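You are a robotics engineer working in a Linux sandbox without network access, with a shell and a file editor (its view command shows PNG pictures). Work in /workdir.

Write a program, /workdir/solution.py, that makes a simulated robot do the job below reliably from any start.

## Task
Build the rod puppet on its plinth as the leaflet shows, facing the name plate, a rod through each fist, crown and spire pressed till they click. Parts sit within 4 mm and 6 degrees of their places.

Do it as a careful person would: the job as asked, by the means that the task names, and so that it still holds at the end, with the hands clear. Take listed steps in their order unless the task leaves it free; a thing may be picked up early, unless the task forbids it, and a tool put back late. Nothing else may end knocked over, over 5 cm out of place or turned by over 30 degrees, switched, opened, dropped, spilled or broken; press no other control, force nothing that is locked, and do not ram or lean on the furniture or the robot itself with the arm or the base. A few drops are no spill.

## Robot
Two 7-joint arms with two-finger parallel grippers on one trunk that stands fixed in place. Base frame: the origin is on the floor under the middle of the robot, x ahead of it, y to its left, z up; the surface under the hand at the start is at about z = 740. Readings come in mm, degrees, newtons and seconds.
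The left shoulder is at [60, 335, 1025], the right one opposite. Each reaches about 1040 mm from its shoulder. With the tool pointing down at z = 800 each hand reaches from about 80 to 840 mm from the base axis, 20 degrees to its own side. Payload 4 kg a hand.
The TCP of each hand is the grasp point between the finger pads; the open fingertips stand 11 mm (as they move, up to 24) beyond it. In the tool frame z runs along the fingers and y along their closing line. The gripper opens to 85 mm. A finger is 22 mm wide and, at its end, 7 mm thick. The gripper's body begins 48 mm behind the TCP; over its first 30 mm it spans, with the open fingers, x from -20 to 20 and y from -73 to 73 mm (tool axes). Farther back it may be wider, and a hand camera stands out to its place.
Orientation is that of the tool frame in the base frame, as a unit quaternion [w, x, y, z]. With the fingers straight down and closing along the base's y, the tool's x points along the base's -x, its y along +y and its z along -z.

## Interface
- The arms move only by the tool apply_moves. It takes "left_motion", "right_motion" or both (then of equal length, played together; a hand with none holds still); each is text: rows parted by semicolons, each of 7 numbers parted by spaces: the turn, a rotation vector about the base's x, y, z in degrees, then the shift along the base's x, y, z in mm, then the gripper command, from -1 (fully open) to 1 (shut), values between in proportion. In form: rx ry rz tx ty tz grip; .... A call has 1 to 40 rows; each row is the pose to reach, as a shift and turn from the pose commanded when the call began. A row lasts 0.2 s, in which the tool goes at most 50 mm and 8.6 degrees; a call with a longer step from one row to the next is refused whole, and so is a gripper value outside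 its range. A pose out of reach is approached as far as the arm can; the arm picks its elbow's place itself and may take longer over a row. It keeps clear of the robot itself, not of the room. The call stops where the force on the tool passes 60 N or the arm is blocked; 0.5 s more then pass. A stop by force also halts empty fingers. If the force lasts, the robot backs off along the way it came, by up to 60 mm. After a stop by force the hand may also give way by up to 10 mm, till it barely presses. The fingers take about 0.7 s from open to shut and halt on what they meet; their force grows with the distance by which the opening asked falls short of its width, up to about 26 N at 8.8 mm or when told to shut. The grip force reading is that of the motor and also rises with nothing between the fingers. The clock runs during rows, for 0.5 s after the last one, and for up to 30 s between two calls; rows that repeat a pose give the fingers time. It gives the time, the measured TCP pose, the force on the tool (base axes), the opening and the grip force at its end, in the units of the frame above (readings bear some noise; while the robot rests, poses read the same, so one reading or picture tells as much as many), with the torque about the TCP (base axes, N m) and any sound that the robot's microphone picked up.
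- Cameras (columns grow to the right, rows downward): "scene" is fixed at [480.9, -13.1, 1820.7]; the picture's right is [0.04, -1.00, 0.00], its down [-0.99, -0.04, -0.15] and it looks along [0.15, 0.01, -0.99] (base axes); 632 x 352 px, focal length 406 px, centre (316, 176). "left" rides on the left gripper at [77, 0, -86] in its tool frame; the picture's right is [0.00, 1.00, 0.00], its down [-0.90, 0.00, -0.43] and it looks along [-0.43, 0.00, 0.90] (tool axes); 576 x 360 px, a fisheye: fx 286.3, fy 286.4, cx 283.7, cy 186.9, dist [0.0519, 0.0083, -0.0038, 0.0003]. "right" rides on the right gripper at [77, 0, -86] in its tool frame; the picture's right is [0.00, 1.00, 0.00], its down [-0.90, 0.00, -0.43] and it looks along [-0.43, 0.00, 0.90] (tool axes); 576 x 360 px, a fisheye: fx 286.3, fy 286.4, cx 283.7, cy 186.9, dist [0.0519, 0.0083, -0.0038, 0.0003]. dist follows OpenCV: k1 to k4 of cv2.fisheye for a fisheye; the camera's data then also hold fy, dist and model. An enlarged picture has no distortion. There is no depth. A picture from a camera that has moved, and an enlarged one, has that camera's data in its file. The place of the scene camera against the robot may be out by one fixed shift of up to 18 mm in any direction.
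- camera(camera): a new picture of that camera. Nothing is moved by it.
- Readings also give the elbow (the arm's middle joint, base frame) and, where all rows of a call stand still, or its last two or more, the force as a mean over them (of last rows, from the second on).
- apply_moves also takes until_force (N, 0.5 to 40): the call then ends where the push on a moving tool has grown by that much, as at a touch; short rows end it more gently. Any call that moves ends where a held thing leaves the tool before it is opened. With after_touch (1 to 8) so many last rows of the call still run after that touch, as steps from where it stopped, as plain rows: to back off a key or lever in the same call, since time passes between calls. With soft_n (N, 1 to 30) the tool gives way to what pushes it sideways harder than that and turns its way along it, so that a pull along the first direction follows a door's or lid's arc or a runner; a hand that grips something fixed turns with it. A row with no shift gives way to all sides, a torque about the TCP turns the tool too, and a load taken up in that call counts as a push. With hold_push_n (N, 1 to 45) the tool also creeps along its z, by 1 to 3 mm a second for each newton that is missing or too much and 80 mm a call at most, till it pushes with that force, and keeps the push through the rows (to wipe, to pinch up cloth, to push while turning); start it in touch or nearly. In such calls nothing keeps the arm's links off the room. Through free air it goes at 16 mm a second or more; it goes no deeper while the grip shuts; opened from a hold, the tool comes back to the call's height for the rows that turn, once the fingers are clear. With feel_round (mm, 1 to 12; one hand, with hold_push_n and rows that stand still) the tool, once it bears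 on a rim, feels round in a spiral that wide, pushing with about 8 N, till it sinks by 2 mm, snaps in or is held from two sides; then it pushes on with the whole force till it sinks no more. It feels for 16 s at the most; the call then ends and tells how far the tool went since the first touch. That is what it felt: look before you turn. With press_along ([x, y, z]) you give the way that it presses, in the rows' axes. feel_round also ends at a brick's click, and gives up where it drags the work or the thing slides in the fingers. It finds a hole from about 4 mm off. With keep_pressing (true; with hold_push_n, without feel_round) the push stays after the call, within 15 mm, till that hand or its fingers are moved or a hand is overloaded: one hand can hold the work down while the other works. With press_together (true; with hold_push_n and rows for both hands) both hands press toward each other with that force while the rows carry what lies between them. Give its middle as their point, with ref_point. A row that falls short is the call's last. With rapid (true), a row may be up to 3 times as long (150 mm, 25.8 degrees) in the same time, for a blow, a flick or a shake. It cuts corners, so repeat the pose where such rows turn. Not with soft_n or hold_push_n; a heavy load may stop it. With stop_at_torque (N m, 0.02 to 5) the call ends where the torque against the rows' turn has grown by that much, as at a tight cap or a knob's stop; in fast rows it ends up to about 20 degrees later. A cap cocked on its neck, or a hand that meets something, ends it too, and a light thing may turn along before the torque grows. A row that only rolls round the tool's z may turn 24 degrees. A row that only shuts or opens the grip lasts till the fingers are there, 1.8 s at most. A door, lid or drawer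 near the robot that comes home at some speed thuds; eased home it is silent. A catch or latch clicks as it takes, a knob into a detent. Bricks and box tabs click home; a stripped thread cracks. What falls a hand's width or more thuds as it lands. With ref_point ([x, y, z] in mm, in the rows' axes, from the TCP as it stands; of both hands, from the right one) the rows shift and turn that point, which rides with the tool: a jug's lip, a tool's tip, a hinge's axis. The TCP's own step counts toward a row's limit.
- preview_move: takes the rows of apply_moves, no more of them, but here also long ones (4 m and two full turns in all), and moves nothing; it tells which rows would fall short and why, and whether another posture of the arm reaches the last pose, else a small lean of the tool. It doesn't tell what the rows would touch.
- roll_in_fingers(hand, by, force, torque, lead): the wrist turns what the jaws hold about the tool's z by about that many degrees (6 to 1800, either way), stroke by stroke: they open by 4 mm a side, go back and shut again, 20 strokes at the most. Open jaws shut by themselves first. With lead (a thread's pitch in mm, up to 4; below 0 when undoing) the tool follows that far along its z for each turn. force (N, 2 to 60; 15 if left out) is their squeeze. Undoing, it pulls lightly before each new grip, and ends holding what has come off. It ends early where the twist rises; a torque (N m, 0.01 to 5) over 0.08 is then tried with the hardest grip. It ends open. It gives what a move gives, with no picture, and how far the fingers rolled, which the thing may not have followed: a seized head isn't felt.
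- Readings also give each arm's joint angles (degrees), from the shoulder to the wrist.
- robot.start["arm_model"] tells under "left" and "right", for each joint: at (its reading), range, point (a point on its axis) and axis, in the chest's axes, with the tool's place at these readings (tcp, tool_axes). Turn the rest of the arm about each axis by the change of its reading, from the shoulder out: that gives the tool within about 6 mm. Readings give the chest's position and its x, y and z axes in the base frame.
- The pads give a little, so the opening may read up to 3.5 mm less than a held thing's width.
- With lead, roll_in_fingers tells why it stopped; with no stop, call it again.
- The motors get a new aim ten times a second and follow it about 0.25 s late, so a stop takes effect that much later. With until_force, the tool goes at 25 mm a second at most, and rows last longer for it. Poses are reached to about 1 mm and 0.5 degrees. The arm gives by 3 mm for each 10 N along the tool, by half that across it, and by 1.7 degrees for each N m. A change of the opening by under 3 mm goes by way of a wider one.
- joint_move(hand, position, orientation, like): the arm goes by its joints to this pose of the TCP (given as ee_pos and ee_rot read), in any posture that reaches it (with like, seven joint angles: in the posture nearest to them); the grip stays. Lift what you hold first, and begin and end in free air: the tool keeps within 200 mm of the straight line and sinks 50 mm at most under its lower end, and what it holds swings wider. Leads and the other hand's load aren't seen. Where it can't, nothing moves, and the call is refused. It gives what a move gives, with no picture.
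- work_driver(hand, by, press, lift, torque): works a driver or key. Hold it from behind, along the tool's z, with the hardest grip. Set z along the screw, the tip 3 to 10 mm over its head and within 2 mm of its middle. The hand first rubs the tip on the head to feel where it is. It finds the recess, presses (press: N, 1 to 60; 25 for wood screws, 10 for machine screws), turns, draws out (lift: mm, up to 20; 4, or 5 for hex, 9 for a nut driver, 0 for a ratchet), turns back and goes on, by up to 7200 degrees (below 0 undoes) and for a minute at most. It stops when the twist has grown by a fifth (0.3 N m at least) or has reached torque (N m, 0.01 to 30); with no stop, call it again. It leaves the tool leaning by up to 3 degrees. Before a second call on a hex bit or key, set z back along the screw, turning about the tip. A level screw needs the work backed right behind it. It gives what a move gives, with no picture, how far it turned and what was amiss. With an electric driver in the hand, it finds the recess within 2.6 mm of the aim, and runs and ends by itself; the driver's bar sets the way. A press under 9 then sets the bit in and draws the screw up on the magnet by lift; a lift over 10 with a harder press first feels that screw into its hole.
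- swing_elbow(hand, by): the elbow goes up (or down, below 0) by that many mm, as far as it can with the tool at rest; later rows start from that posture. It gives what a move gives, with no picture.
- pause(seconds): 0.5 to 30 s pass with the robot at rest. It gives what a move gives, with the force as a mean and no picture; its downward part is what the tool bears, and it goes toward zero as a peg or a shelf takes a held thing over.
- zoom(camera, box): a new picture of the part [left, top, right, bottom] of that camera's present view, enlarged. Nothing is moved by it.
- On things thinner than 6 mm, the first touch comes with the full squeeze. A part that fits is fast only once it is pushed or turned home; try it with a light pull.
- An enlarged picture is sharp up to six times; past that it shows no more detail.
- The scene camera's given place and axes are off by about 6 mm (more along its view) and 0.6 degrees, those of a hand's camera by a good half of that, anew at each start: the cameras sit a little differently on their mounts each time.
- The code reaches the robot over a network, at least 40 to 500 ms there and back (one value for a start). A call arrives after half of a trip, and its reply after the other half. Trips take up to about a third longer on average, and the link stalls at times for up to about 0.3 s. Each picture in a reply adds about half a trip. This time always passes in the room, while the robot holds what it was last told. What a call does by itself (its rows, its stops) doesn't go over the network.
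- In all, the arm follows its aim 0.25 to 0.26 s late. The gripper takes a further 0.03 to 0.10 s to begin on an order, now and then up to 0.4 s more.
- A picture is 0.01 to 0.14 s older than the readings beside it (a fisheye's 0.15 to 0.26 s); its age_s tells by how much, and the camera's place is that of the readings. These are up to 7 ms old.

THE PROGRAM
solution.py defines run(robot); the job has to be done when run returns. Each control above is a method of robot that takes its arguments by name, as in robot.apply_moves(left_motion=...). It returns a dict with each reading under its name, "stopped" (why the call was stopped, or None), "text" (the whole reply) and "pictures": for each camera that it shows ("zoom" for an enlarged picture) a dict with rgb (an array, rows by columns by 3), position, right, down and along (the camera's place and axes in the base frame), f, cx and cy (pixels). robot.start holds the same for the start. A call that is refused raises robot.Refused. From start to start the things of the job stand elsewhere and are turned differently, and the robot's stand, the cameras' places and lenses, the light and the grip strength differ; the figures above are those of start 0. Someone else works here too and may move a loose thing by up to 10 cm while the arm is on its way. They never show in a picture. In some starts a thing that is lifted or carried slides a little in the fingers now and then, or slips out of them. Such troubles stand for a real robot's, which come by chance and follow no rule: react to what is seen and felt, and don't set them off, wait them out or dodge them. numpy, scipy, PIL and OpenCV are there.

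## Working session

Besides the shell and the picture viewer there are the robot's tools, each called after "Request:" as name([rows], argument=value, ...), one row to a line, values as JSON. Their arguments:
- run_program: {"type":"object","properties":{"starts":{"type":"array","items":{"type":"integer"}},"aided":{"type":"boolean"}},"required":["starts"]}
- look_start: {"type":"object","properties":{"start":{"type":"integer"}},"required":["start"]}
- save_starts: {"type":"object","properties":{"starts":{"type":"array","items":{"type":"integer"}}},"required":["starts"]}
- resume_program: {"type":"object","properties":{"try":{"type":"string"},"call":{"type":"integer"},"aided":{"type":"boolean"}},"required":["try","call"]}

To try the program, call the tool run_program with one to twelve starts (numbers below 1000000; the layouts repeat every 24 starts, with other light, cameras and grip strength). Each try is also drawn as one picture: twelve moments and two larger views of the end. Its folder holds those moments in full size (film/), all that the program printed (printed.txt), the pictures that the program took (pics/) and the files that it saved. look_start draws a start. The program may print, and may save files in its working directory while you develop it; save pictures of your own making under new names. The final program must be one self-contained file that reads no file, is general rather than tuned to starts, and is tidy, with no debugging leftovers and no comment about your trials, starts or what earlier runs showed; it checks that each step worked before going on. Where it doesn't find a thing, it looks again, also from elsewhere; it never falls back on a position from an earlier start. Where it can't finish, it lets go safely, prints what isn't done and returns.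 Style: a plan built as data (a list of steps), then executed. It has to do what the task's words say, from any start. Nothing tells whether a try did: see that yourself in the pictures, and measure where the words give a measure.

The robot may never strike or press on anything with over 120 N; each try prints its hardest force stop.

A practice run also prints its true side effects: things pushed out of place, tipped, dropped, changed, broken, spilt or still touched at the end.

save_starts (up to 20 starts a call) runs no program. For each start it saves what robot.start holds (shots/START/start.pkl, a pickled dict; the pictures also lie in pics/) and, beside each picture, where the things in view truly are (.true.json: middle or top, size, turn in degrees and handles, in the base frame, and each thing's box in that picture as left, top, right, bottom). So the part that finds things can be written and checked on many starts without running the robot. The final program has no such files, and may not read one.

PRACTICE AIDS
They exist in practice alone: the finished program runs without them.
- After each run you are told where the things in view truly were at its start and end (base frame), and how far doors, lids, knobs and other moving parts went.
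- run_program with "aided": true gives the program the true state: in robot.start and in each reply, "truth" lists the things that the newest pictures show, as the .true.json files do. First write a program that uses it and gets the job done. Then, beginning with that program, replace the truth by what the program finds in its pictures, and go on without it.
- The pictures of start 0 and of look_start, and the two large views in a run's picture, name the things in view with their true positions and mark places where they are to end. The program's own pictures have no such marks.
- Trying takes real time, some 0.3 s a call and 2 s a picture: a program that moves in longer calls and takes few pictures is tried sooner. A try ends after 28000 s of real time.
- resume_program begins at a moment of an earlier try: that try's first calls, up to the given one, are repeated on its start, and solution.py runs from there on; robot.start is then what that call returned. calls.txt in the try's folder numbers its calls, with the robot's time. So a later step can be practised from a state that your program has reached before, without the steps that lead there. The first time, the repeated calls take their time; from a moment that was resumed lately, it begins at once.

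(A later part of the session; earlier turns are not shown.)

```bash
cd /workdir; cat src/45_search.py src/50_room.py
```

```text
# ------------------------------------------------------------------------------------ finding things

UPRIGHT, ANY_WAY = np.array([1, 1, 0.05, 0.02, 0.02, 1]), np.ones(6)
DIRECTIONS = heading(137.508 * np.arange(80), np.degrees(np.arcsin(np.linspace(-0.99, 0.99, 80))))
SPOTS = np.stack(np.meshgrid(np.arange(300, 1100, 6.0), np.arange(-800, 700, 6.0), 0), -1)[:, :, 0]


@lru_cache(maxsize=None)
def aspects(shape):
    """Points on a shape and, in turns, points just off it; their colours; and how much each counts from
    each direction: the former where they show, the latter where they lie beside the outline."""
    points, normals, colours = (v[:300] for v in shape.surface)
    body, far = Body("", shape, np.eye(4)), 20 * shape.radius
    halo = points + unit(normals + unit(points - shape.centre)) * (4 + 0.05 * shape.radius)
    weight = np.mean(colours[:, None] == colours, 1) ** -0.4 * np.where(colours == WOOD, 0.3, 1)
    weights = np.zeros((len(points), 2, len(DIRECTIONS)), np.float32)
    for k, direction in enumerate(DIRECTIONS):
        lifted = points + 1.5 * shape.cell * normals
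        shows = (normals @ direction > 0.25) & ~hidden(lifted, far * direction, [body], ())
        beside = ~hidden(halo - 2 * shape.radius * direction, far * direction, [body], (), 2.5)
        weights[:, :, k] = np.c_[shows, beside] * weight[:, None] / weight.mean()
    return np.stack([points, halo], 1).reshape(-1, 3), np.repeat(colours, 2), weights.reshape(-1, len(DIRECTIONS))


@lru_cache(maxsize=None)
def rests(shape):
    """Rotations in which a shape may come to lie on a table, the likely ones more often."""
    hull, weight = ConvexHull(shape.cloud), shape.surface[0].mean(0)
    downs = Rotation.random(300, np.random.default_rng(0)).apply(Z)
    for _ in range(40):
        downs = downs[:, None] + 0.06 * np.vstack([np.zeros(3), DIRECTIONS[::6]])
        heights = (unit(downs) @ (hull.points[hull.vertices] - weight).T).max(-1)
        downs = unit(downs[np.arange(len(downs)), heights.argmin(1)])
    return rot([swing(down, -Z) for down in downs])


def showing(views, body, most=None):
    """The views that show a body, the sharpest first."""
    def sharpness(view):
        pixels = view.project(place(body.pose, body.shape.surface[0][:40]))
        seen = np.mean(sample(view.colours, pixels) > 0)
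        return seen * (seen > 0.3) * view.lens["f"] / norm(body.centre - view.eye)

    return [view for view in sorted(views, key=sharpness, reverse=True)[:most] if sharpness(view) > 0]


@dataclass(order=True)
class Find:
    """A pose for a body, with how well its edges and its colours match the pictures there."""
    quality: float = 0.0
    match: float = 0.0
    colour: float = -0.3
    pose: np.ndarray = field(default=None, compare=False)

    @property
    def sure(self):
        return self.match > 0.72 and self.quality > 0.53


class Evidence:
    """The colours in some views, less those that the known bodies account for."""

    def __init__(self, views, known, table=None):
        self.views, self.known, self.table = views, known, table
        self.maps = [view.colours_without(known) for view in views]

    def _shown(self, points):
        """For each view: the sets of points that lie near its frame, and the colours there."""
        for view, image in zip(self.views, self.maps):
            rows = np.flatnonzero(view.holds(view.project(points[:, 0]), -view.size[0] / 4))
            if len(rows):
                yield view, rows, sample(image, view.project(points[rows]))

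    def votes(self, points, colour):
        """From -1 to 1, how far the views agree that the points have this colour."""
        total, count = np.zeros((2, len(points)))
        for _, rows, shown in self._shown(points[:, None]):
            total[rows] += 2 * (shown[:, 0] & colour > 0) - 1.0 * (shown[:, 0] > 0)
            count[rows] += shown[:, 0] > 0
        return total / (count + 0.7)

    def agreement(self, shape, poses, count=120):
        """From -1 to 1, how far the views show the shape's colours at these poses, and not round them."""
        points, colours, weights = (v[:2 * count] for v in aspects(shape))
        sums = np.zeros((4, len(poses)))
        for view, rows, shown in self._shown(place(poses, points).astype(np.float32)):
            sight = place(inv(poses[rows]), view.eye) - shape.centre
            counted = weights.T[(sight @ DIRECTIONS.T).argmax(1)] * (shown > 0)
            own = counted * (shown & colours > 0)
            sums[:, rows] += [own[:, ::2].sum(1), counted[:, ::2].sum(1), own[:, 1::2].sum(1), counted[:, 1::2].sum(1)]
        return (2 * sums[0] - sums[1]) / (sums[1] + 0.15 * count) - 0.8 * (sums[2] + 0.5) / (sums[3] + 2)

    def table_sides(self):
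        """The lines that bound the table top, as outward normals and offsets."""
        blue = self.votes(SPOTS.reshape(-1, 3) + Z * TABLE_Z, BLUE).reshape(SPOTS.shape[:2]) > 0.5
        patches = ndimage.label(ndimage.binary_opening(blue, np.ones((4, 4))))[0]
        sizes = np.bincount(patches.ravel(), blue.ravel() & (patches.ravel() > 0))
        return ConvexHull(SPOTS[sizes[patches] > 0.15 * sizes.max(), :2]).equations

    def overhang(self, points):
        return np.max(points[..., :2] @ self.table[:, :2].T + self.table[:, 2], -1)

    def misfit(self, shape, poses):
        """A measure of how far the poses lie off the table, or within it or a known body."""
        points = place(poses, shape.surface[0][:30])
        depth = np.maximum(TABLE_Z - points[..., 2], -clearance(points[..., None, :], self.known, 0.0, False))
        return np.clip(depth / 3 - 1, 0, 2).mean(1) + np.clip(self.overhang(points.mean(1)) / 50, 0, None)

    def guesses(self, shape, upright):
        """Poses on the table that put the shape's most telling colour where the pictures show it."""
        rng = np.random.default_rng(0)
        spots, floors = SPOTS[self.overhang(SPOTS) < 10], [TABLE_Z] + [TABLE_Z + TRAY_HEIGHT] * (shape.cell == 1)
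        points, normals, colours = shape.surface
        colour = min((c for c in np.unique(colours) if np.mean(colours == c) > 0.06),
                     key=lambda c: [bool(c & common) for common in (WOOD, WHITE, CANE, BROWN, BLACK, GOLD, RED)])
        marks = (points - 2 * normals)[colours == colour][:500]
        if upright:
            turns = rot(Z * rng.uniform(0, 360, (1500, 1)))
        else:
            turns = np.concatenate([rot(Z * rng.uniform(0, 360, (3000, 1))) @ np.tile(rests(shape), (10, 1, 1)),
                                    Rotation.random(3000, rng).as_matrix()])
        rises = np.percentile(marks[:, 2] - shape.low[2], [30, 85]) if upright else [6, 15, 30]
        anchors = np.vstack([spots + Z * (floor + rise) for floor in floors for rise in rises])
        anchors = anchors[clearance(anchors[:, None], self.known, 0.0, False) > -2]
        votes = self.votes(anchors, colour)
        anchors, votes = anchors[votes >= 0.6 * max(votes.max(), 0)], votes[votes >= 0.6 * max(votes.max(), 0)]
        if not len(anchors):
            return np.zeros((0, 4, 4))
        cell, crowd = np.unique(anchors[:, :2] // 40, axis=0, return_inverse=True, return_counts=True)[1:]
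        chance = (votes + 0.01) ** 2 / np.sqrt(crowd[cell.ravel()])
        anchors = anchors[rng.choice(len(anchors), len(turns), p=chance / chance.sum())]
        poses = pose(anchors - np.einsum("nij,nj->ni", turns, marks[rng.integers(len(marks), size=len(turns))]), turns)
        if upright:
            below = poses[:, None, :3, 3] * [1, 1, 0] + Z * (TABLE_Z + TRAY_HEIGHT / 2)
            poses[:, 2, 3] = np.where(clearance(below, self.known, 0.0, False) < 0, floors[-1], TABLE_Z) - shape.low[2]
        return poses

    def climb(self, shape, poses, freedom, reach=1.0):
        """The few distinct poses, bred from these, that agree best with the colours."""
        if not len(poses):
            return poses
        rng = np.random.default_rng(0)
        scale = reach * freedom * np.repeat([3 + 0.1 * shape.radius, 14], 3)
        for count, keep, jitter in ((25, 50, 1), (45, 30, 0.7), (70, 16, 0.45), (100, 8, 0.25), (160, 3, 0)):
            order = np.argsort(self.misfit(shape, poses) - self.agreement(shape, poses, count))[:600]
            marks, best = place(poses[order], shape.landmarks), []
            while len(order) and len(best) < keep:
                best.append(order[0])
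                far = norm(marks - marks[0], axis=-1).mean(1) > 2 + 0.15 * shape.radius
                order, marks = order[far], marks[far]
            poses = parents = poses[best]
            if jitter:
                poses = np.repeat(parents, 400 // keep, 0)
                change = rng.normal(size=(len(poses), 6)) * scale * jitter * rng.uniform(0.3, 1, (len(poses), 1))
                centres, turn = place(poses, shape.centre), rot(change[:, 3:])
                moves = pose(centres + change[:, :3] - np.einsum("nij,nj->ni", turn, centres), turn)
                poses = np.concatenate([parents, moves @ poses])
        return poses

    def leads(self, shape, upright):
        """Sets of likely poses for a shape, each time from other parts of the table than before."""
        seeds = self.guesses(shape, upright)
        while len(poses := self.climb(shape, seeds, UPRIGHT if upright else ANY_WAY)):
            yield poses
            ways = norm(place(seeds, shape.centre)[:, None] - place(poses, shape.centre), axis=-1)
            seeds = seeds[ways.min(1) > 40 + shape.radius]

    def weigh(self, body, poses, root, play=0.5):
        """Fits a copy of the body from each of the poses, and gives the best outcome."""
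        trial, finds = Body(body.name, body.shape), [Find()]
        for trial.pose in poses:
            views = showing(self.views, trial, 5)
            if views and self.agreement(body.shape, trial.pose[None])[0] > max(f.colour for f in finds) - 0.15:
                match = fit({trial: root}, views, self.known, play)[trial].match
                colour = self.agreement(body.shape, trial.pose[None], 300)[0]
                finds.append(Find((match + colour / 2) / 1.5, match, colour, trial.pose))
        return max(finds)

    def polish(self, body, find, root, play=0.5):
        """Fits again, widely and then narrowly, for as long as that helps."""
        while find.quality and not find.sure:
            wide = self.weigh(body, [find.pose], 3 * root, play)
            again = max(wide, self.weigh(body, [wide.pose if wide.quality else find.pose], root, play))
            if again.quality < find.quality + 0.02:
                return max(find, again)
            find = again
        return find

# ------------------------------------------------------------------------------- room and clearance

WALL_POINT, WALL_NORMAL = np.array([400, -600, 0.0]), heading(81)
TRUNK = np.array([(0, 0, z, 150) for z in (750, 870, 990)] + [(-60, 0, z, 110) for z in (1110, 1230, 1350)]
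                 + [(60, y, z, 60) for y in (-335, 335) for z in (780, 860, 940)], float)


class Trouble(Exception):
    """Something didn't go as planned."""


class NoWay(Trouble):
    """A hand can't get to where it should."""


class Lost(Trouble):
    """A thing isn't where it was thought to be."""


class Stuck(Trouble):
    """A part is held in a way that is of no use."""


def finger_end(opening):
    """How far the fingertips stand beyond the TCP."""
    return min(24, math.sqrt(57.15 ** 2 - (opening / 2 - 5) ** 2) - 32)


@lru_cache(maxsize=None)
def gripper(opening):
    """Spheres (x, y, z, radius) that fill a hand in its tool frame."""
    w, e = opening / 2, finger_end(opening)
    knuckle = np.array([55 + opening / 12, -64 - opening / 3.7])
    finger = [(x, w + 3.2, e - z, 3.2) for x in (-8, -2.7, 2.7, 8) for z in (3.2, 9, 15, 21, 27, 34)]
    finger += [(x, w + y, e - 1, 1) for x in (-10, 10) for y in (1, 6)]
    finger += [(x, w + 8, e - z, 4.8) for x in (-3, 3) for z in (9, 16, 23, 30, 36)]
    finger += [(x, w + 16, e - 44, 8) for x in (-6, 6)]
    for t in (0, 0.3, 0.6):
        finger += [(x, w + 6 + t * (6.7 - w), e - 43 - t * (33 + e), 6.5) for x in (-13, 0, 13)]
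    for t in (0, 0.33, 0.66, 1):
        finger += [(x, *(1 - t) * np.array([w + 26, e - 48]) + t * knuckle, 9) for x in (-7, 7)]
    finger += [(x, 11, -60, 11) for x in (-6, 6)] + [(0, 22, -82, 20), (0, 42, -82, 14), (58, 27, -151, 25)]
    body = [(0, 0, -115, 41), (0, 0, -145, 44), (0, 0, -180, 47), (0, 0, -220, 47), (0, 0, -260, 48), (0, 0, -305, 56),
            (-40, 0, -92, 18), (-40, 0, -113, 18), (82, 0, -100, 20), (62, 0, -113, 13), (44, 0, -122, 13),
            (58, 0, -151, 25)]
    return np.vstack([finger, np.array(finger) * [1, -1, 1, 1], body])


def moved(T, spheres):
    centres = place(T, spheres[:, :3])
    return np.concatenate([centres, np.broadcast_to(spheres[:, 3:], centres.shape[:-1] + (1,))], -1)


def apart(spheres, others):
    """The least distance between each set of spheres and one other set."""
    sets = spheres.reshape(-1, *spheres.shape[-2:])
    least = np.empty(len(sets))
    for i, own in enumerate(sets):
        squares = np.sum(own[:, :3] ** 2, 1)[:, None] + np.sum(others[:, :3] ** 2, 1) - 2 * own[:, :3] @ others[:, :3].T
        least[i] = (np.sqrt(np.maximum(squares, 0)) - own[:, 3:] - others[:, 3]).min()
    return least.reshape(spheres.shape[:-2])


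def bounds_clearance(points):
    return np.minimum(points[..., 2] - TABLE_Z, (points - WALL_POINT) @ WALL_NORMAL)


def clearance(spheres, bodies, enough=40.0, bounded=True):
    """The least distance of each set of spheres or points from the bodies, the table and the wall."""
    points, radii = spheres[..., :3].reshape(-1, 3), spheres[..., 3:].sum(-1).ravel()
    free = np.minimum(bounds_clearance(points) - radii, enough) if bounded else np.full(len(points), enough)
    squares = np.sum(points ** 2, 1)
    for body in bodies:
        centre = body.centre
        near = squares - 2 * points @ centre + centre @ centre < (body.shape.radius + radii + enough) ** 2
        if near.any():
            free[near] = np.minimum(free[near], body.distance(points[near]) - radii[near])
    return free.reshape(spheres.shape[:-1]).min(-1)
```

```bash
cd /workdir; cat src/55_hand.py
```

```text
# ------------------------------------------------------------------------------------------- hands

WIDE_BERTH, NARROW_BERTH = (28.0, 0.2), (14.0, 0.05)
LINKS = 12
EMPTY = 2.5


class Hand:
    """One arm with its gripper and camera."""

    def __init__(self, robot, side, things):
        self.robot, self.side, self.things = robot, side, things
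        self.chain = Chain(robot.start["arm_model"][side], np.array(robot.start["chest position"]))
        self.other = self.load = self.hold = None
        self.clicked = False
        self.read(robot.start)
        self.aim, self.lag, self.opening = self.tool, np.zeros(3), 85.0
        self.camera = Camera(self)

    def read(self, reply):
        w, x, y, z = reply[f"{self.side}_ee_rot"]
        self.tool = pose(reply[f"{self.side}_ee_pos"], Rotation.from_quat([x, y, z, w]).as_matrix())
        self.q = np.array(reply[f"{self.side}_joint angles"], float)
        self.force = np.array(reply[f"{self.side}_force"], float)
        self.width = reply[f"{self.side}_width"]
        if self.load:
            self.load.pose = self.tool @ self.hold

    def call(self, control, **arguments):
        reply = control(**arguments)
        self.other.read(reply)
        self.read(reply)
        self.clicked |= any(sound in str(reply.get("heard")) for sound in ("snap", "click"))
        for hand in (self, self.other):
            if hand.load and hand.width < EMPTY:
                lost, hand.load, hand.aim = hand.load, None, hand.tool
                lost.pose = None
                raise Lost(f"the {lost.name} slipped out of the fingers")
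        return reply

    def rest(self, seconds=0.5):
        return self.call(self.robot.pause, seconds=seconds)

    def spans(self, shape, T):
        """Whether a shape at this pose just fills the gap between the pads."""
        x, y, z = place(inv(self.tool) @ T, shape.surface[0][:3000]).T
        y = y[(abs(x) < 12) & (abs(z - finger_end(self.width) + 18) < 19)]
        return all(abs(np.max(side * y, initial=-9) - self.width / 2 - 0.8) < 3.5 for side in (-1, 1))

    @property
    def obstacles(self):
        return [b for b in self.things if b.pose is not None and b is not self.load and b is not self.other.load]

    def spheres(self, q=None, tool=None, loaded=True):
        """The spheres of arm, hand and load: as they are now, or in these postures."""
        if q is None:
            q, tool = self.q, self.tool
        own, elbow, wrist = self.chain.forward(q)
        shares = np.linspace(0, 1, 7)[:, None]
        elbow, wrist = elbow[..., None, :], wrist[..., None, :]
        links = np.concatenate([self.chain.shoulder + shares[1:] * (elbow - self.chain.shoulder),
                                elbow + shares[1:] * (wrist - elbow)], -2)
        links = np.concatenate([links, np.full(links.shape[:-1] + (1,), 55.0)], -1)
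        carried = gripper(round(min(85, max(self.width, 0))))
        if self.load and loaded:
            cloud = self.load.shape.cloud
            cloud = cloud[::max(1, len(cloud) // 80)]
            carried = np.vstack([carried, np.c_[place(self.hold, cloud), np.full(len(cloud), 2.0)]])
        return np.concatenate([links, moved(own if tool is None else tool, carried)], -2)

    def clearance(self, q, tool=None):
        spheres = self.spheres(q, tool)
        return np.minimum.reduce([clearance(spheres, self.obstacles), apart(spheres, self.other.spheres()),
                                  apart(spheres[..., 6:, :], TRUNK)])

    def reaches(self, ways):
        """Whether the wrist is within the arm's length and well over the table all along each way."""
        wrists = ways[..., :3, 3] - WRIST_TO_TCP * ways[..., :3, 2]
        return np.all((norm(wrists - self.chain.shoulder, axis=-1) < UPPER_LINK + LOWER_LINK - 8)
                      & (wrists[..., 2] > TABLE_Z + 60), 1)

    def efforts(self, ways):
        """For each way (a few tool poses) and posture: what it costs, and the joint angles along it."""
        q = self.chain.postures(ways)
        elbow = self.chain.forward(q)[1]
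        cost = self.chain.strain(q) + np.tile((SWIVELS - 15) / 70, 2) ** 2
        cost += np.clip(120 - bounds_clearance(elbow), 0, None) / 40
        cost[(bounds_clearance(elbow) < 70) | (elbow[..., 1] * self.chain.outward < 60) | (elbow[..., 2] < 960)] = np.inf
        steps = abs(np.diff(q, axis=1, append=q[:, -1:])).max((1, 3))
        return np.where(steps < 50, cost.max(1), np.inf), np.swapaxes(q, 1, 2)

    def choices(self, ways, costs, margin, avoid=None):
        """The ways whose start is clear by the margin and whose arm is clear all along, the cheapest
        first: their number, and the joint angles and spheres along them."""
        costs = np.where(self.reaches(ways), costs, np.inf)
        rows = np.argsort(costs)[:min(1500, np.isfinite(costs).sum())]
        if not len(rows):
            return
        effort, q = self.efforts(ways[rows])
        effort = effort + abs(q[:, :, 0] - self.q).max(-1) / 70 + costs[rows, None]
        order = np.argsort(effort, axis=None)[:np.isfinite(effort).sum()]
        failures = np.zeros(len(rows))
        for i, k in zip(*np.unravel_index(order, effort.shape)):
            if failures[i] < 8:
                spheres = self.spheres(q[i, k], ways[rows[i]])
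                if (avoid is not None and apart(spheres[:, LINKS:], avoid).min() < 0
                        or clearance(spheres[0, LINKS:], self.obstacles) < margin):
                    failures[i] = np.inf
                elif (clearance(spheres[:, :LINKS], self.obstacles).min() > 15 and apart(spheres[:, 6:], TRUNK).min() > 5
                      and (avoid is None or apart(spheres[:, :LINKS], avoid).min() > 0)):
                    failures[i] += 4
                    yield rows[i], q[i, k], spheres
                else:
                    failures[i] += 1

    def go(self, ways, costs=0.0, margin=4.0, avoid=None):
        """Goes to the start of the cheapest way that it can reach, and tells which that is."""
        other = self.other.spheres() + [0, 0, 0, margin]
        choices = self.choices(ways, costs, margin, other if avoid is None else np.vstack([other, avoid]))
        tried = []
        for i, q, _ in itertools.islice(choices, 6):
            if max(gap(ways[i, 0], self.tool)) < 1.5 or self._travel(ways[i, 0], q[0], *WIDE_BERTH):
                return i
            tried.append((i, q))
        for i, q in tried[:3]:
            if self._travel(ways[i, 0], q[0], *NARROW_BERTH):
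                return i
        raise NoWay(f"the {self.side} hand finds no clear way")

    def _travel(self, target, goal, margin, slope):
        """Follows a clear route by the joints, in shorter legs where a long one is refused."""
        for longest in (150, 50, 20):
            route = self._route(goal, margin, slope)
            if route is None:
                return False
            with contextlib.suppress(self.robot.Refused):
                for q in [q for leg in zip(route, route[1:]) for q in self._halts(*leg, longest)][:-1]:
                    self._joint_move(self.chain.forward(q)[0], q)
                self._joint_move(target, goal)
                return True
        return False

    def _halts(self, a, b, longest):
        """Postures on the way from a to b between which the tool goes nearly straight."""
        way = self.chain.forward(np.linspace(a, b, 20))[0][:, :3, 3]
        if (abs(b - a).max() <= longest and way[:, 2].min() > min(way[0, 2], way[-1, 2]) - 35
                and norm(way - np.linspace(way[0], way[-1], 20), axis=1).max() < 170):
            return [b]
        middle = max(np.linspace(a, b, 11)[4:7], key=lambda q: min(abs(q[5]), 25))
        return self._halts(a, middle, longest) + self._halts(middle, b, longest)

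    def _waypoints(self, goal, ends):
        """This posture, the goal, and clear postures near them, raised above them and scattered between."""
        nodes, rng = [self.q, goal], np.random.default_rng(0)
        for q, end in zip(nodes[:2], ends):
            backs = [shifted(end, up * Z - back * end[:3, 2]) for up in (0, 50, 120, 220) for back in (0, 50, 120)]
            options = self.chain.postures(np.array(backs[1:]))
            nodes += list(options[np.arange(len(options)), norm(options - q, axis=-1).argmin(1)])
            for lean, bend in itertools.product((12, q[1] - 15, q[1]), (45, 70, 95)):
                nodes += [np.r_[q[0], lean, q[2], bend, wrist[4:]] for wrist in (self.q, goal)]
        scatter = rng.normal(size=(300, 7)) * rng.uniform(8, 35, (300, 1)) - rng.random((300, 1)) * [0, 25, 0, 15, 0, 0, 0]
        nodes = np.vstack([nodes, self.q + rng.random((300, 1)) * (goal - self.q) + scatter])
        usable = np.all((nodes > self.chain.limits[:, 0] + 5) & (nodes < self.chain.limits[:, 1] - 5), 1)
        usable &= (nodes[:, 1] > 8) & (nodes[:, 3] > 20) & (abs(nodes[:, 5]) > 12)
        free = np.zeros(len(nodes))
        free[usable] = self.clearance(nodes[usable])
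        return nodes[(free > np.where(np.arange(len(nodes)) < len(nodes) - 300, 8, 32)) | (np.arange(len(nodes)) < 2)]

    def _route(self, goal, margin, slope):
        """Postures from here to the goal with straight ways between them, or None.  The ways are clear
        by the margin, and by less towards both ends."""
        error = self.tool[:3, 3] - self.chain.forward(self.q)[0][:3, 3]
        ends, rooms = (self.tool, self.chain.forward(goal)[0]), (self.clearance(self.q, self.tool), self.clearance(goal))

        def clear(a, b):
            q = np.linspace(a, b, int(abs(b - a).max() / 1.5) + 3)
            tools = shifted(self.chain.forward(q)[0], error * np.exp(-abs(q - self.q).max(1, keepdims=True) / 20))
            need = np.minimum(margin, np.min([room - 2 + slope * norm((tools - end)[:, :3, 3], axis=1)
                                              for end, room in zip(ends, rooms)], 0))
            return all(np.all(self.clearance(q[k::4], tools[k::4]) >= need[k::4]) for k in (2, 0, 1, 3) if k < len(q))

        if clear(self.q, goal):
            return [self.q, goal]
        nodes = self._waypoints(goal, ends)
        change = nodes[:, None] - nodes
        costs = abs(change).max(-1) + 0.3 * norm(change, axis=-1) + 25
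        costs[0, 1], checked = np.inf, set()
        for _ in range(150):
            before = dijkstra(costs, indices=0, return_predecessors=True)[1]
            if before[1] < 0:
                break
            path = [1]
            while path[0]:
                path.insert(0, before[path[0]])
            for leg in zip(path, path[1:]):
                if leg not in checked and not clear(*nodes[list(leg)]):
                    costs[leg] = np.inf
                    costs[:, [i for i in leg if i > 1]] += 6
                    break
                checked.add(leg)
            else:
                return list(nodes[path])
        return None

    def _joint_move(self, target, q):
        x, y, z, w = Rotation.from_matrix(target[:3, :3]).as_quat().tolist()
        reply = self.call(self.robot.joint_move, hand=self.side, position=target[:3, 3].tolist(),
                          orientation=[w, x, y, z], like=q.tolist())
        self.aim = self.tool if reply["stopped"] else target
        self.lag = (self.tool - self.aim)[:3, 3] / 2
        if reply["stopped"]:
            raise Trouble(f"the {self.side} arm was stopped: {reply['stopped']}")

    def slide(self, target=None, opening=None, step=30.0, settle=1, **options):
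        """Moves the tool along a straight line, so many mm a row, and sets the fingers."""
        start, target = self.aim, self.aim if target is None else target
        self.opening = self.opening if opening is None else float(np.clip(opening, 0, 85))
        distance, turn = gap(target, start)
        count = min(max(1, math.ceil(distance / step), math.ceil(turn / min(6, step))), 40 - settle)
        way = between(start, target, np.minimum(np.arange(1, count + settle + 1) / count, 1))
        rows = np.c_[rotvec(way[:, :3, :3] @ start[:3, :3].T), way[:, :3, 3] - start[:3, 3],
                     np.full(len(way), 1 - self.opening / 42.5)]
        motion = "; ".join(" ".join(f"{v:.3f}" for v in row) for row in rows)
        reply = self.call(self.robot.apply_moves, **{f"{self.side}_motion": motion}, **options)
        self.aim = target
        if "on the row's line" in (reply["stopped"] or "") and distance > 0.1:
            done = (self.tool[:3, 3] - start[:3, 3]) @ (target[:3, 3] - start[:3, 3]) / distance ** 2
            self.aim = between(start, target, [np.clip(done, 0, 1)])[0]
        elif reply["stopped"]:
            self.aim = self.tool
        else:
            self.lag = (self.lag + (self.tool - self.aim)[:3, 3]) / 2
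        return reply

    def open(self):
        if self.opening < 85 and not self.load:
            self.slide(opening=85)

    def let_go(self, least=0.0):
        """Opens the fingers a little and draws them back along themselves."""
        self.load = None
        self.slide(opening=max(self.width + FINGER_PLAY, least), settle=2)
        self.slide(backed(self.aim, [25])[0], step=4, settle=0, until_force=8)
        self.slide(backed(self.aim, [BACK_OFF - 25])[0], step=15)

    def carry(self, target, **options):
        """Moves the load along a straight line to this pose."""
        wanted = target @ inv(self.hold)
        return self.slide(pose(wanted[:3, 3] - self.lag, wanted[:3, :3] @ self.tool[:3, :3].T @ self.aim[:3, :3]), **options)

    def viewpoints(self, point, directions, distances, glances=(0,)):
        """Tool poses from which the camera sees a point clear of the fingers: at every roll, and
        looking past it sideways by these angles."""
        directions = np.reshape(directions, (-1, 1, 1, 3))
        rolls = rot(Z * np.arange(0, 360, 30.0)[:, None])[:, None] @ rot(np.outer(glances, Y)) @ rot(X * -14)
        eyes = point - directions * np.reshape(distances, (-1, 1, 1))
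        return (pose(eyes, axes_from(directions, np.cross(directions, [0.01, 0, 1])) @ rolls.reshape(-1, 3, 3))
                @ inv(self.camera.mount)).reshape(-1, 4, 4)


class Camera:
    """The camera that rides on a hand."""

    def __init__(self, hand):
        self.hand, self.lens = hand, hand.robot.start["pictures"][hand.side]
        self.mount = inv(hand.tool) @ camera_pose(self.lens)
        self.correction, self.colour_table = np.eye(4), None

    def balance(self, views):
        """Learns the camera's colours from the table top, the bluest of what it shows."""
        tones = np.vstack([v.table_tones() for v in views if v.camera is self])
        warmth = tones[:, 0] + tones[:, 1]
        self.colour_table = colour_table(np.median(tones[warmth < np.percentile(warmth, 20) + 0.07], 0))

    @property
    def pose(self):
        return self.hand.tool @ self.mount @ self.correction

    def screens(self):
        """The spheres of the robot that may stand in the way."""
        spheres = np.vstack([h.spheres(loaded=False) for h in (self.hand, self.hand.other)])
        return spheres[norm(spheres[:, :3] - self.pose[:3, 3], axis=1) > spheres[:, 3] + 25]

    def view(self, points=None):
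        """A new view: of all, or enlarged to hold the points; None if they are out of sight."""
        robot, side = self.hand.robot, self.hand.side
        if points is None:
            return View(robot.camera(camera=side)["pictures"][side], self, self.screens())
        size = np.array(self.lens["rgb"].shape[1::-1])
        pixels = to_pixels(self.lens, self.pose, points)
        if not np.all((pixels > 0) & (pixels < size), 1).any():
            return None
        low, high = np.clip(pixels.min(0) - 4, 0, size), np.clip(pixels.max(0) + 4, 0, size)
        half = np.maximum((high - low) / 2, size[0] / 14)
        middle = np.clip((low + high) / 2, half, size - half)
        box = np.rint([*middle - half, *middle + half]).astype(int).tolist()
        return View(robot.zoom(camera=side, box=box)["pictures"]["zoom"], self, self.screens())
```

```bash
cd /workdir; cat src/60_scene.py src/65_grasps.py
```

```text
# ------------------------------------------------------------------------------------------- scene

WORK_AREA = np.array([660, -70, 760.0])
UNSEEN = Shape([block(750, -50, 330, 560, TABLE_Z, 990, WOOD), block(1000, -100, 150, 330, TABLE_Z, 1130, WOOD)], cell=15)
FOUND, SEEN_WELL, GONE = 0.45, 0.55, -0.55


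def box_round(point, half, height=40):
    return point + np.array(list(itertools.product((-half, half), (-half, half), (-height / 2, height / 2))))


def extent(*bodies, margin=8):
    return np.vstack([place(body.pose, body.shape.cloud) + side * margin for body in bodies for side in (-1, 1)])


def standing(shape):
    """How far a thing that stands upright may be from a first guess."""
    return spread([2 * shape.cell, 2 * shape.cell, 1], [0.3, 0.3, 2])


def on_table(T):
    return pose([*T[:2, 3], TABLE_Z], rot(swing(T[:3, 2], Z)) @ T[:3, :3])


def overlaps(shape, T, bodies):
    points = place(T, shape.surface[0][:100])
    return any(np.mean(body.distance(points) < 2) > 0.4 for body in bodies)


class Scene:
    """Both hands, and all that their cameras have shown of the things on the table."""

    def __init__(self, robot, parts):
        self.parts = parts
        self.plinth, self.leaflet = Body("plinth", PLINTH), Body("leaflet", LEAFLET)
        self.trays = [Body("limb tray", LIMB_TRAY), Body("body tray", BODY_TRAY)]
        self.unseen = Body("what hasn't been seen", UNSEEN, np.eye(4))
        self.things = [self.plinth, self.leaflet, *self.trays, *parts]
        self.built, self.table, self.surveys = [], None, 0
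        self.hands = [Hand(robot, side, self.things + [self.unseen]) for side in ("left", "right")]
        self.hands[0].other, self.hands[1].other = self.hands[::-1]

    @property
    def known(self):
        return [b for b in self.things if b.pose is not None]

    @property
    def loose(self):
        return [b for b in self.known if b in self.parts and b not in self.built + [hand.load for hand in self.hands]]

    def pictures(self, *boxes):
        """New views from both hands, enlarged to hold each of these sets of points."""
        self.hands[0].rest()
        return [view for box in boxes for hand in self.hands if (view := hand.camera.view(box))]

    def riders(self, tray):
        """The parts that a tray carries."""
        return [b for b in self.loose if b.centre[2] > TABLE_Z + TRAY_HEIGHT + 3
                and np.all(abs(place(inv(tray.pose), b.centre))[:2] < tray.shape.high[:2])]

    def locate(self, spreads, views):
        """Fits bodies to views, and notes how the loads among them sit in the fingers."""
        fits = fit(spreads, views, self.known, play=1.5)
        for hand in self.hands:
            if hand.load in spreads:
                hand.hold = inv(hand.tool) @ hand.load.pose
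        return fits

    def seek_load(self, hand, views):
        """Finds a load anew that may have slid down between the pads, or swung about them."""
        part, (tcp, closing) = hand.load, hand.tool[:3, [3, 1]].T
        down = closing * closing[2] - Z
        seeds = [shifted(turned(part.pose, closing * turn, tcp), down * drop)
                 for drop in (0, 10, 20, 30) for turn in (0, -18, 18, -36, 36)]
        root = spread([4, 1, 4], [2, 6, 2], hand.tool[:3, :3], part.centre - tcp)
        others, rng, scored = [b for b in self.known if b is not part], np.random.default_rng(0), []
        for seed in seeds:
            trial = Body(part.name, part.shape, seed)
            change, score = coarse_fit([trial], views, [trial, *others], root, rng)
            scored.append((score, nudged(seed, change, trial.centre)))
        evidence = Evidence(views, others, self.table)
        poses = [T for _, T in sorted(scored, key=lambda pair: -pair[0]) if hand.spans(part.shape, T)][:3]
        stayed, slid = (evidence.weigh(part, some, root / 2, 1.5) for some in ([part.pose], poses))
        if slid.quality > stayed.quality and hand.spans(part.shape, slid.pose):
            way = norm(place(slid.pose - part.pose, part.shape.landmarks), axis=1).mean()
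            if slid.quality > stayed.quality + min(0.02 + 0.004 * way, 0.09):
                part.pose, hand.hold = slid.pose, inv(hand.tool) @ slid.pose

    def missed(self, views, bodies):
        """Those of the bodies whose places these views show empty."""
        def gone(body):
            evidence = Evidence(showing(views, body), [b for b in self.known if b is not body])
            trial = Body(body.name, body.shape, body.pose)
            return (evidence.agreement(body.shape, body.pose[None])[0] < GONE
                    and fit({trial: standing(body.shape)}, evidence.views, evidence.known)[trial].match < 0.7)

        return [body for body in bodies if gone(body)]

    def park(self, hand, avoid=None):
        """Takes a hand up to its own side of the table."""
        poses = hand.viewpoints(WORK_AREA + 330 * hand.chain.outward * Y,
                                heading(np.array([-12, 10, -35]) * hand.chain.outward, -52), [440, 520])
        hand.go(poses[:, None], margin=20, avoid=avoid)

    def go(self, hand, ways, costs, margin=4.0, avoid=None):
        """Takes a hand to the start of the cheapest way; a free other hand makes room if need be."""
        try:
            return hand.go(ways, costs, margin, avoid)
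        except NoWay:
            if hand.other.load:
                raise
        self.park(hand.other)
        return hand.go(ways, costs, margin, avoid)

    @staticmethod
    def _pictures(hand, *boxes):
        hand.rest()
        return [view for box in boxes if (view := hand.camera.view(box))]

    def visit(self, hand, point, azimuth, elevation, *boxes, distance=440):
        """Views from about this direction, whole (None) or enlarged; none if it is out of reach."""
        azimuth, elevation = azimuth * hand.chain.outward + 17 * math.sin(2 * self.surveys), elevation + self.surveys
        turns = np.array([0, -10, 10, -25, 25])
        poses = hand.viewpoints(point, heading(azimuth + turns, elevation), [distance, distance + 40])
        try:
            hand.go(poses[:, None], np.repeat(abs(turns) / 25, len(poses) // len(turns)), margin=10)
        except NoWay:
            return []
        return self._pictures(hand, *boxes)

    def survey(self, seats_in_use=()):
        """Looks at the whole table, from other places each time, and finds every loose thing anew."""
        middle, views = box_round(WORK_AREA, 170), []
        sides = {hand: WORK_AREA + 300 * hand.chain.outward * Y for hand in self.hands}
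        for hand in self.hands:
            views += self.visit(hand, sides[hand], -12, -52, None)
        for hand in self.hands:
            views += self.visit(hand, WORK_AREA, -60, -55, None, middle)
            views += self.visit(hand, WORK_AREA, 0, -84, None, middle, box_round(sides[hand], 170))
            views += self.visit(hand, WORK_AREA, 5, -48, None, middle)
            views += self.visit(hand, sides[hand], -12, -52, box_round(sides[hand], 190))
        self.surveys += 1
        if self.table is None:
            for hand in self.hands:
                hand.camera.balance(views)
            self.table = Evidence(views, []).table_sides()
        self.built = [part for part in self.built if part.pose is not None]
        loose = [part for part in self.parts if part not in self.built and all(part is not h.load for h in self.hands)]
        before = {body: body.pose for body in self.things}
        seen_before = [(body.shape, body.pose) for body in self.known]
        seats = {part: inv(self.plinth.pose) @ part.pose for part in self.built}
        for body in (self.plinth, self.leaflet, *self.trays, *loose, *seats):
            body.pose = None
        self._find([self.plinth], views, seen_before, 4 if self.unseen.pose is not None else 0.5)
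        if self.plinth.pose is None:
            for body in self.things:
                body.pose = before[body]
            raise Lost("the plinth wasn't found")
        for part, seat in seats.items():
            part.pose = self.plinth.pose @ seat
        if self.unseen.pose is not None:
            self._calibrate(views, (4, 1.5))
        self._find([self.leaflet, *self.trays], views, seen_before)
        for tray in self.trays:
            if tray.pose is not None and any(HOMES.get(part.shape, [None])[0] is tray.shape for part in loose):
                hand = max(self.hands, key=lambda h: h.chain.outward * tray.centre[1])
                for azimuth, elevation in ((0, -80), (30, -55), (-45, -55)):
                    views += self.visit(hand, tray.centre, azimuth, elevation, box_round(tray.centre, 150))
        homes = [(shape, tray.pose @ pose(home)) for shape, (holder, places) in HOMES.items() for home in places
                 for tray in self.trays if tray.shape is holder and tray.pose is not None]
        self._find(loose, views, seen_before + homes + [(shape, self.plinth.pose @ seat) for shape, seat in seats_in_use])
        for body in (self.leaflet, *self.trays):
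            if body.pose is None and self.unseen.pose is not None:
                raise Lost(f"the {body.name} wasn't found")
            if body.pose is None:
                body.pose = before[body]
        if self.unseen.pose is not None:
            self.unseen.pose = None
            self._calibrate(views + self._close_ups(), (2.5, 1))

    def _close_ups(self):
        """Near views of the plinth from both hands, each turned another way."""
        views, top = [], place(self.plinth.pose, PLINTH.cloud)
        for hand in self.hands:
            point = self.plinth.pose[:3, 3]
            views += self.visit(hand, point, 0, -82, top, distance=210)
            with contextlib.suppress(NoWay):
                hand.go(turned(hand.tool, np.outer([100, -100, 70, -70], Z), point)[:, None], [0, 0, 2, 2], margin=15)
                views += self._pictures(hand, top)
            views += self.visit(hand, point, -45, -50, top, distance=220)
            self.park(hand)
        return views

    def _find(self, bodies, views, expected, play=0.5):
        """Finds bodies, the large ones first: where they are expected, else standing anywhere, else lying anyhow."""
        for searching in (False, True):
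            for body in sorted(bodies, key=lambda b: -b.shape.bulk):
                hints = [T for shape, T in expected if shape is body.shape and not overlaps(shape, T, self.known)]
                if body.pose is not None or not (searching or hints):
                    continue
                evidence = Evidence(views, self.known, self.table)
                best = evidence.weigh(body, hints, standing(body.shape), play)
                if searching:
                    best = max(best, self._seek(evidence, body, hints, play))
                if best.sure or searching and best.quality > FOUND:
                    upended = body.shape in (BELT, CENTRE_ROD) and best.pose[2, 2] < 0
                    body.pose = best.pose @ turned(np.eye(4), X * 180 * upended, body.shape.centre)
                    if body in self.trays:
                        body.pose = on_table(body.pose)

    def _seek(self, evidence, body, hints, play):
        """The best place for a body in the parts of the table that show its colours."""
        best, shape = Find(), body.shape
        upright, lying = evidence.leads(shape, True), evidence.leads(shape, False)
        for _ in range(4):
            best = max(best, self._fit_standing(evidence, body, next(upright, ()), play))
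            if body in self.parts and not best.sure:
                poses, hints = [*next(lying, ()), *evidence.climb(shape, np.reshape(hints, (-1, 4, 4)), ANY_WAY)], []
                fallen = evidence.polish(body, evidence.weigh(body, poses, spread(2, 5)), spread(1.5, 4))
                best = fallen if fallen.quality > best.quality + 0.04 else best
            if best.sure or best.quality > (0.6 if body in self.parts else FOUND):
                break
        return best

    def _fit_standing(self, evidence, body, poses, play):
        shape = body.shape
        if body is self.plinth or body in self.trays:
            poses = [*poses[:2], *(turned(T, Z * 180, place(T, shape.centre)) for T in poses[:1])]
        best = evidence.weigh(body, poses, standing(shape), play)
        if body not in self.parts or best.quality > FOUND:
            best = evidence.polish(body, best, standing(shape), play)
        if best.quality and (body is self.plinth or body in self.trays):
            either = best.pose, turned(best.pose, Z * 180, place(best.pose, shape.centre))
            best = evidence.weigh(body, [max(either, key=lambda T: self._rightness(evidence, shape, T, play))],
                                  standing(shape), play)
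        return best

    @staticmethod
    def _rightness(evidence, shape, T, play):
        """How well a board is turned: the plinth shows it by its holes and plate, a tray by its load."""
        board = Body("", shape, T)
        if shape is PLINTH:
            return fit({board: standing(shape)}, showing(evidence.views, board), evidence.known, play)[board].match
        return sum(evidence.agreement(part, T @ pose(places)).sum() for part, (tray, places) in HOMES.items() if tray is shape)

    def _calibrate(self, views, doubts):
        """Corrects the cameras' places so that all views agree on the plinth."""
        others = [b for b in self.known if b is not self.plinth]
        for doubt in doubts:
            sightings = []
            for view in showing(views, self.plinth):
                alone = Body("plinth", PLINTH, self.plinth.pose)
                found = fit({alone: spread([doubt] * 3, [doubt / 4] * 3)}, [view], others)[alone]
                sightings.append((view, alone.pose, found))
            calibrate(self.plinth, sightings)
            for view in views:
                view.pose = view.given @ view.camera.correction

# ------------------------------------------------------------------------------------------ grasps

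FINGER_PLAY, BACK_OFF, LIFT = 10.0, 65.0, 65.0
HANDOVER_COST = 6.0


def across(point, direction, cost=0.0):
    """A place to pinch a part along one direction."""
    return np.array(point, float), [direction], cost


def around(point, axis, cost=0.0):
    """A place to pinch a part along any direction square to an axis."""
    axis = unit(axis)
    return np.array(point, float), rot(np.outer(np.arange(0, 180, 30), axis)) @ (Z if axis[1] else Y), cost


PINCHES = {
    CENTRE_ROD: [across((0, 0, z), Y, cost) for z, cost in ((200, 0), (160, 0), (112, 0), (70, 1))],
    HAND_ROD: [across((0, 0, z), Y, cost) for z, cost in ((189, 0), (150, 1), (110, 1))],
    SKIRT: [across((0, 0, z), Y) for z in (80, 55, 30)],
    BELT: [across((0, 0, 7), Y), across((0, 0, 9.5), Y), across((14, 0, 7), Z, 1)],
    COLLAR: [*(across((0, 0, z), Y) for z in (5, 7, 9.3)), across((9, 0, 5), Z, 2)],
    TORSO: [across((0, 0, 47), X, 0.5), around((0, 0, 6), Z, 0.5), across((0, 0, 45), Y), across((0, 29, 33), X, 1),
            across((22, 0, 44), Y, 1.5), across((-22, 0, 44), Y, 1.5)],
    WING: [across((0, 0, -8), X, 4), *(across((x, 0, z), Y) for x, z in ((0, 72), (27, 48), (-27, 48), (0, 45)))],
    HEAD: [around((0, 0, 44), Z), around((0, 0, 6), Z, 1), around((0, 0, 62), Z, 2)],
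    UPPER_ARM: [around((2, 0, 4.4), X), around((13, 0, 3.4), X), around((22.2, 0, -14), Z, 0.5),
                around((25.5, 0, -28), (-5.5, 0, 21), 0.5), around((44, 0, -38), Z, 0.5), across((44, 0, -38), Z, 1),
                across((0, 0, -9), Y, 2)],
    FOREARM: [around((0, -20, 6.5), Y), around((0, 0, 6.5), Z), around((0, -50, 6.5), Z, 0.5),
              across((0, -50, 6.5), Z, 1)],
    CROWN: [across((0, 0, 4), Y), across((0, 0, 15), Y, 0.5), across((0, 0, 34), Y, 3)],
    SPIRE: [across((0, 0, 5), Y), across((0, 0, 7), Y), across((0, 0, 9.3), Y), across((0, 0, 17), Y, 3)],
    BODY_TRAY: [around((85, 42, 48), Z)],
    LIMB_TRAY: [around((x, 62, 45), Z) for x in (-85, -20)] + [around((38, y, 58), Z) for y in (45, -35)],
}


def backed(tools, distances):
    """For each tool pose, the poses so far back along the fingers."""
    return tools[..., None, :, :] @ pose(np.outer(distances, -Z))


def raised(tools, heights):
    return pose(np.outer(heights, Z)) @ tools[..., None, :, :]


def finger_room(ways, openings, bodies, bounded=True):
    """The least clearance of the gripper along each way, a row of tool poses."""
    openings, free = np.broadcast_to(np.rint(np.minimum(openings, 85)), len(ways)), np.full(len(ways), 10.0)
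    for k in range(ways.shape[1]):
        for opening in np.unique(openings[free > 0]):
            rows = np.flatnonzero((openings == opening) & (free > 0))
            free[rows] = np.minimum(free[rows], clearance(moved(ways[rows, k], gripper(opening)), bodies, 10.0, bounded))
    return free


def pinches(shape, site, frames, pads, cost):
    """The grasps of a shape round a site, with the tool turned in these ways and its fingertips so far
    beyond and beside the site, at which the pads meet it face to face."""
    skin = np.vstack([shape.surface[0][:3000], shape.edges[0]]) - site
    x, y, z = np.moveaxis((skin[norm(skin, axis=1) < 50] @ frames).astype(np.float32), -1, 0)
    weight = (shape.surface[0].mean(0) - site) @ frames
    for depth, side in pads:
        under = np.array([(abs(x - side) < 11 + k) & (abs(z - depth + 18.5) < 18.5 + k) for k in (-3.5, 0, 2)])
        reach = np.array([np.where(under, way, -99).max(-1) for way in (y, -y)])
        high, low, slope = reach[0, 1], -reach[1, 1], (np.diff(reach, axis=1) / [[3.5], [2]]).max((0, 1))
        contacts = under[1] & np.array([y > high[:, None] - 0.4, y < low[:, None] + 0.4])
        spots = np.array([np.sum(contacts * v, -1) / (contacts.sum(-1) + 1e-9) for v in (x, z)])
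        off, (aside, ahead), width = norm(spots[:, 0] - spots[:, 1], axis=0), spots.mean(1), high - low
        costs = (cost + off / 3 + 3 * slope + abs(aside - side) / 8 + np.clip(9 - depth + ahead, 0, None) / 4
                 + np.hypot(weight[:, 0] - aside, weight[:, 2] - ahead) / 60)
        for k in np.flatnonzero((off < np.clip(width / 6, 3, 6)) & (slope < 0.45) & (width > 4) & (width < 78)):
            tcp = site + frames[k] @ [side, (high[k] + low[k]) / 2, depth - finger_end(width[k])]
            yield pose(tcp, frames[k]), width[k], costs[k]


def usable(shape, found):
    """The tool poses, openings and costs of the grasps that leave the fingers room, each either way round."""
    tools, widths, costs = map(np.array, zip(*found))
    clear = finger_room(backed(tools, [0, 10, 25]), widths + FINGER_PLAY, [Body("", shape, np.eye(4))], False) > 1.5
    return np.vstack([tools[clear], tools[clear] * [-1, -1, 1, 1]]), np.tile(widths[clear], 2), np.tile(costs[clear], 2)


@lru_cache(maxsize=None)
def grasps(shape):
    """Tool poses in a part's frame at which it can be held well, their openings and costs."""
    found, pads = [], ((3, 0), (5, 0), (11, 0), (19, 0), (6, 6), (6, -6))
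    for site, closings, cost in PINCHES[shape]:
        for closing in closings:
            frames = rot(np.outer(np.arange(0, 360, 15), closing)) @ axes_from(closing, X if closing[2] > 0.9 else Z)
            found += pinches(shape, site, frames[..., [1, 2, 0]], pads, cost)
    return usable(shape, found)


@lru_cache(maxsize=8)
def level_grasps(shape, up):
    """The grasps of a shape, and more that come from above with level fingertips when it lies this way up."""
    up, sites = unit(up), [site for site, _, _ in PINCHES[shape]]
    exact = [np.cross(np.cross(ways[0], ways[-1]), up) if len(ways) > 1 else ways[0] for _, ways, _ in PINCHES[shape]]
    closings = unit([*heading(np.arange(0, 180, 10)) @ axes_from(up, [0.6, 0.48, 0.64]).T,
                     *(way for way in exact if norm(way) > 0.1 and abs(unit(way) @ up) < 0.2)])
    frames = axes_from(np.cross(closings, np.cross(closings, up)), closings)
    frames = (frames[:, None] @ rot(np.outer([0, 12, -12, 27, -27], Y))).reshape(-1, 3, 3)
    pads = list(itertools.product((3.5, 5.5, 11), (0, 4, -4, 8, -8)))
    found = [grasp for site in sites for grasp in pinches(shape, site, frames, pads, 1.0)]
    return tuple(map(np.concatenate, zip(grasps(shape), usable(shape, found)))) if found else grasps(shape)


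def grasps_for(part):
    up = part.pose[2, :3]
    return grasps(part.shape) if part.shape.round or up[2] > 0.98 else level_grasps(part.shape, tuple(up.round(2)))


def spins(shape):
    """The turns that leave a shape as it is."""
    return pose(rotation=rot(np.outer(np.arange(0, 360, 15 if shape.round else 360), Z)))


def way_costs(hand, ways, carrying, backing, widths, bodies):
    """What it costs a hand to follow each way.  The fingers are shut on the part while it makes the
    moves 'carrying' from the way's middle pose, and a little open while it makes those in 'backing'."""
    rows = np.flatnonzero(hand.reaches(ways))
    free = finger_room(raised(ways[rows, 1], carrying), widths[rows], bodies)
    rows, free = rows[free > 1], free[free > 1]
    free = np.minimum(free, finger_room(backed(ways[rows, 1], backing), widths[rows] + FINGER_PLAY, bodies))
    rows, free = rows[free > 1], free[free > 1]
    costs = np.full(len(ways), np.inf)
    for some in np.array_split(np.arange(len(rows)), len(rows) // 500 + 1):
        if len(some):
            costs[rows[some]] = hand.efforts(ways[rows[some]])[0].min(1) + 4 * np.clip(1 - free[some] / 6, 0, 1) ** 2
    return costs


def pick_ways(hand, part, lift, tools, widths, bodies):
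    """For each grasp and each of the part's spins: the way to pick the part up, and its cost."""
    level = pose(rotation=rot(Z * math.degrees(math.atan2(part.pose[2, 1], part.pose[2, 0])) * part.shape.round))
    at = (part.pose @ level @ spins(part.shape) @ tools[:, None]).reshape(-1, 4, 4)
    ways = np.stack([backed(at, [BACK_OFF])[:, 0], at, shifted(at, lift * Z)], 1)
    costs = way_costs(hand, ways, [0, 8, 20, 40] if lift else [-2], [0, 8, 20, 40, BACK_OFF],
                      np.repeat(widths, len(at) // len(tools)), [b for b in bodies if b is not part])
    return ways.reshape(len(tools), -1, 3, 4, 4), costs.reshape(len(tools), -1)


def place_ways(hand, shape, seat, rise, tools, widths, bodies):
    """For each grasp and each of the part's spins: the way to lower it onto its seat, and its cost."""
    at = (seat @ spins(shape) @ tools[:, None]).reshape(-1, 4, 4)
    ways = np.stack([shifted(at, rise * Z), at, backed(at, [BACK_OFF])[:, 0]], 1)
    costs = way_costs(hand, ways, np.linspace(-1, rise, int(rise / 15) + 2), [0, 8, 20, 40, BACK_OFF],
                      np.repeat(widths, len(at) // len(tools)), bodies)
    return ways.reshape(len(tools), -1, 3, 4, 4), costs.reshape(len(tools), -1)


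def shortlist(tools, costs, most, spacing=1.0):
    """The cheapest grasps that differ clearly from each other."""
    order, best = np.argsort(costs)[:np.isfinite(costs).sum()], []
    while len(order) and len(best) < most:
        best.append(order[0])
        order = order[norm((tools[order] - tools[order[0]])[:, :3] / [0.45, 0.45, 0.45, 7], axis=(1, 2)) > spacing]
    return np.array(best, int)


def sharing_costs(tool, width, tools, widths, least=5):
    """What it costs to take a part by each of these grasps while another hand holds it."""
    giver = np.vstack([moved(tool, gripper(round(width))),
                       moved(backed(tool, [0, 15]), gripper(round(min(85, width + FINGER_PLAY)))).reshape(-1, 4)])
    free = np.array([apart(moved(backed(T, [0, 15, 40]), gripper(round(min(85, w + FINGER_PLAY)))), giver).min()
                     if np.dot(T[:3, 2], tool[:3, 2]) < 0.35 else 0 for T, w in zip(tools, widths)])
    return np.where(free > least, 3 * np.clip(1 - free / 20, 0, 1) ** 2 + tools[:, :3, 2] @ tool[:3, 2] + 1, np.inf)


def passing_costs(tools, widths, *takings):
    """What it costs to go on from each of these grasps by one of the other hand's takings."""
    return HANDOVER_COST + np.array([np.min(sharing_costs(tool, width, *takings[:2]) + takings[2], initial=np.inf)
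                                     for tool, width in zip(tools, widths)])
```

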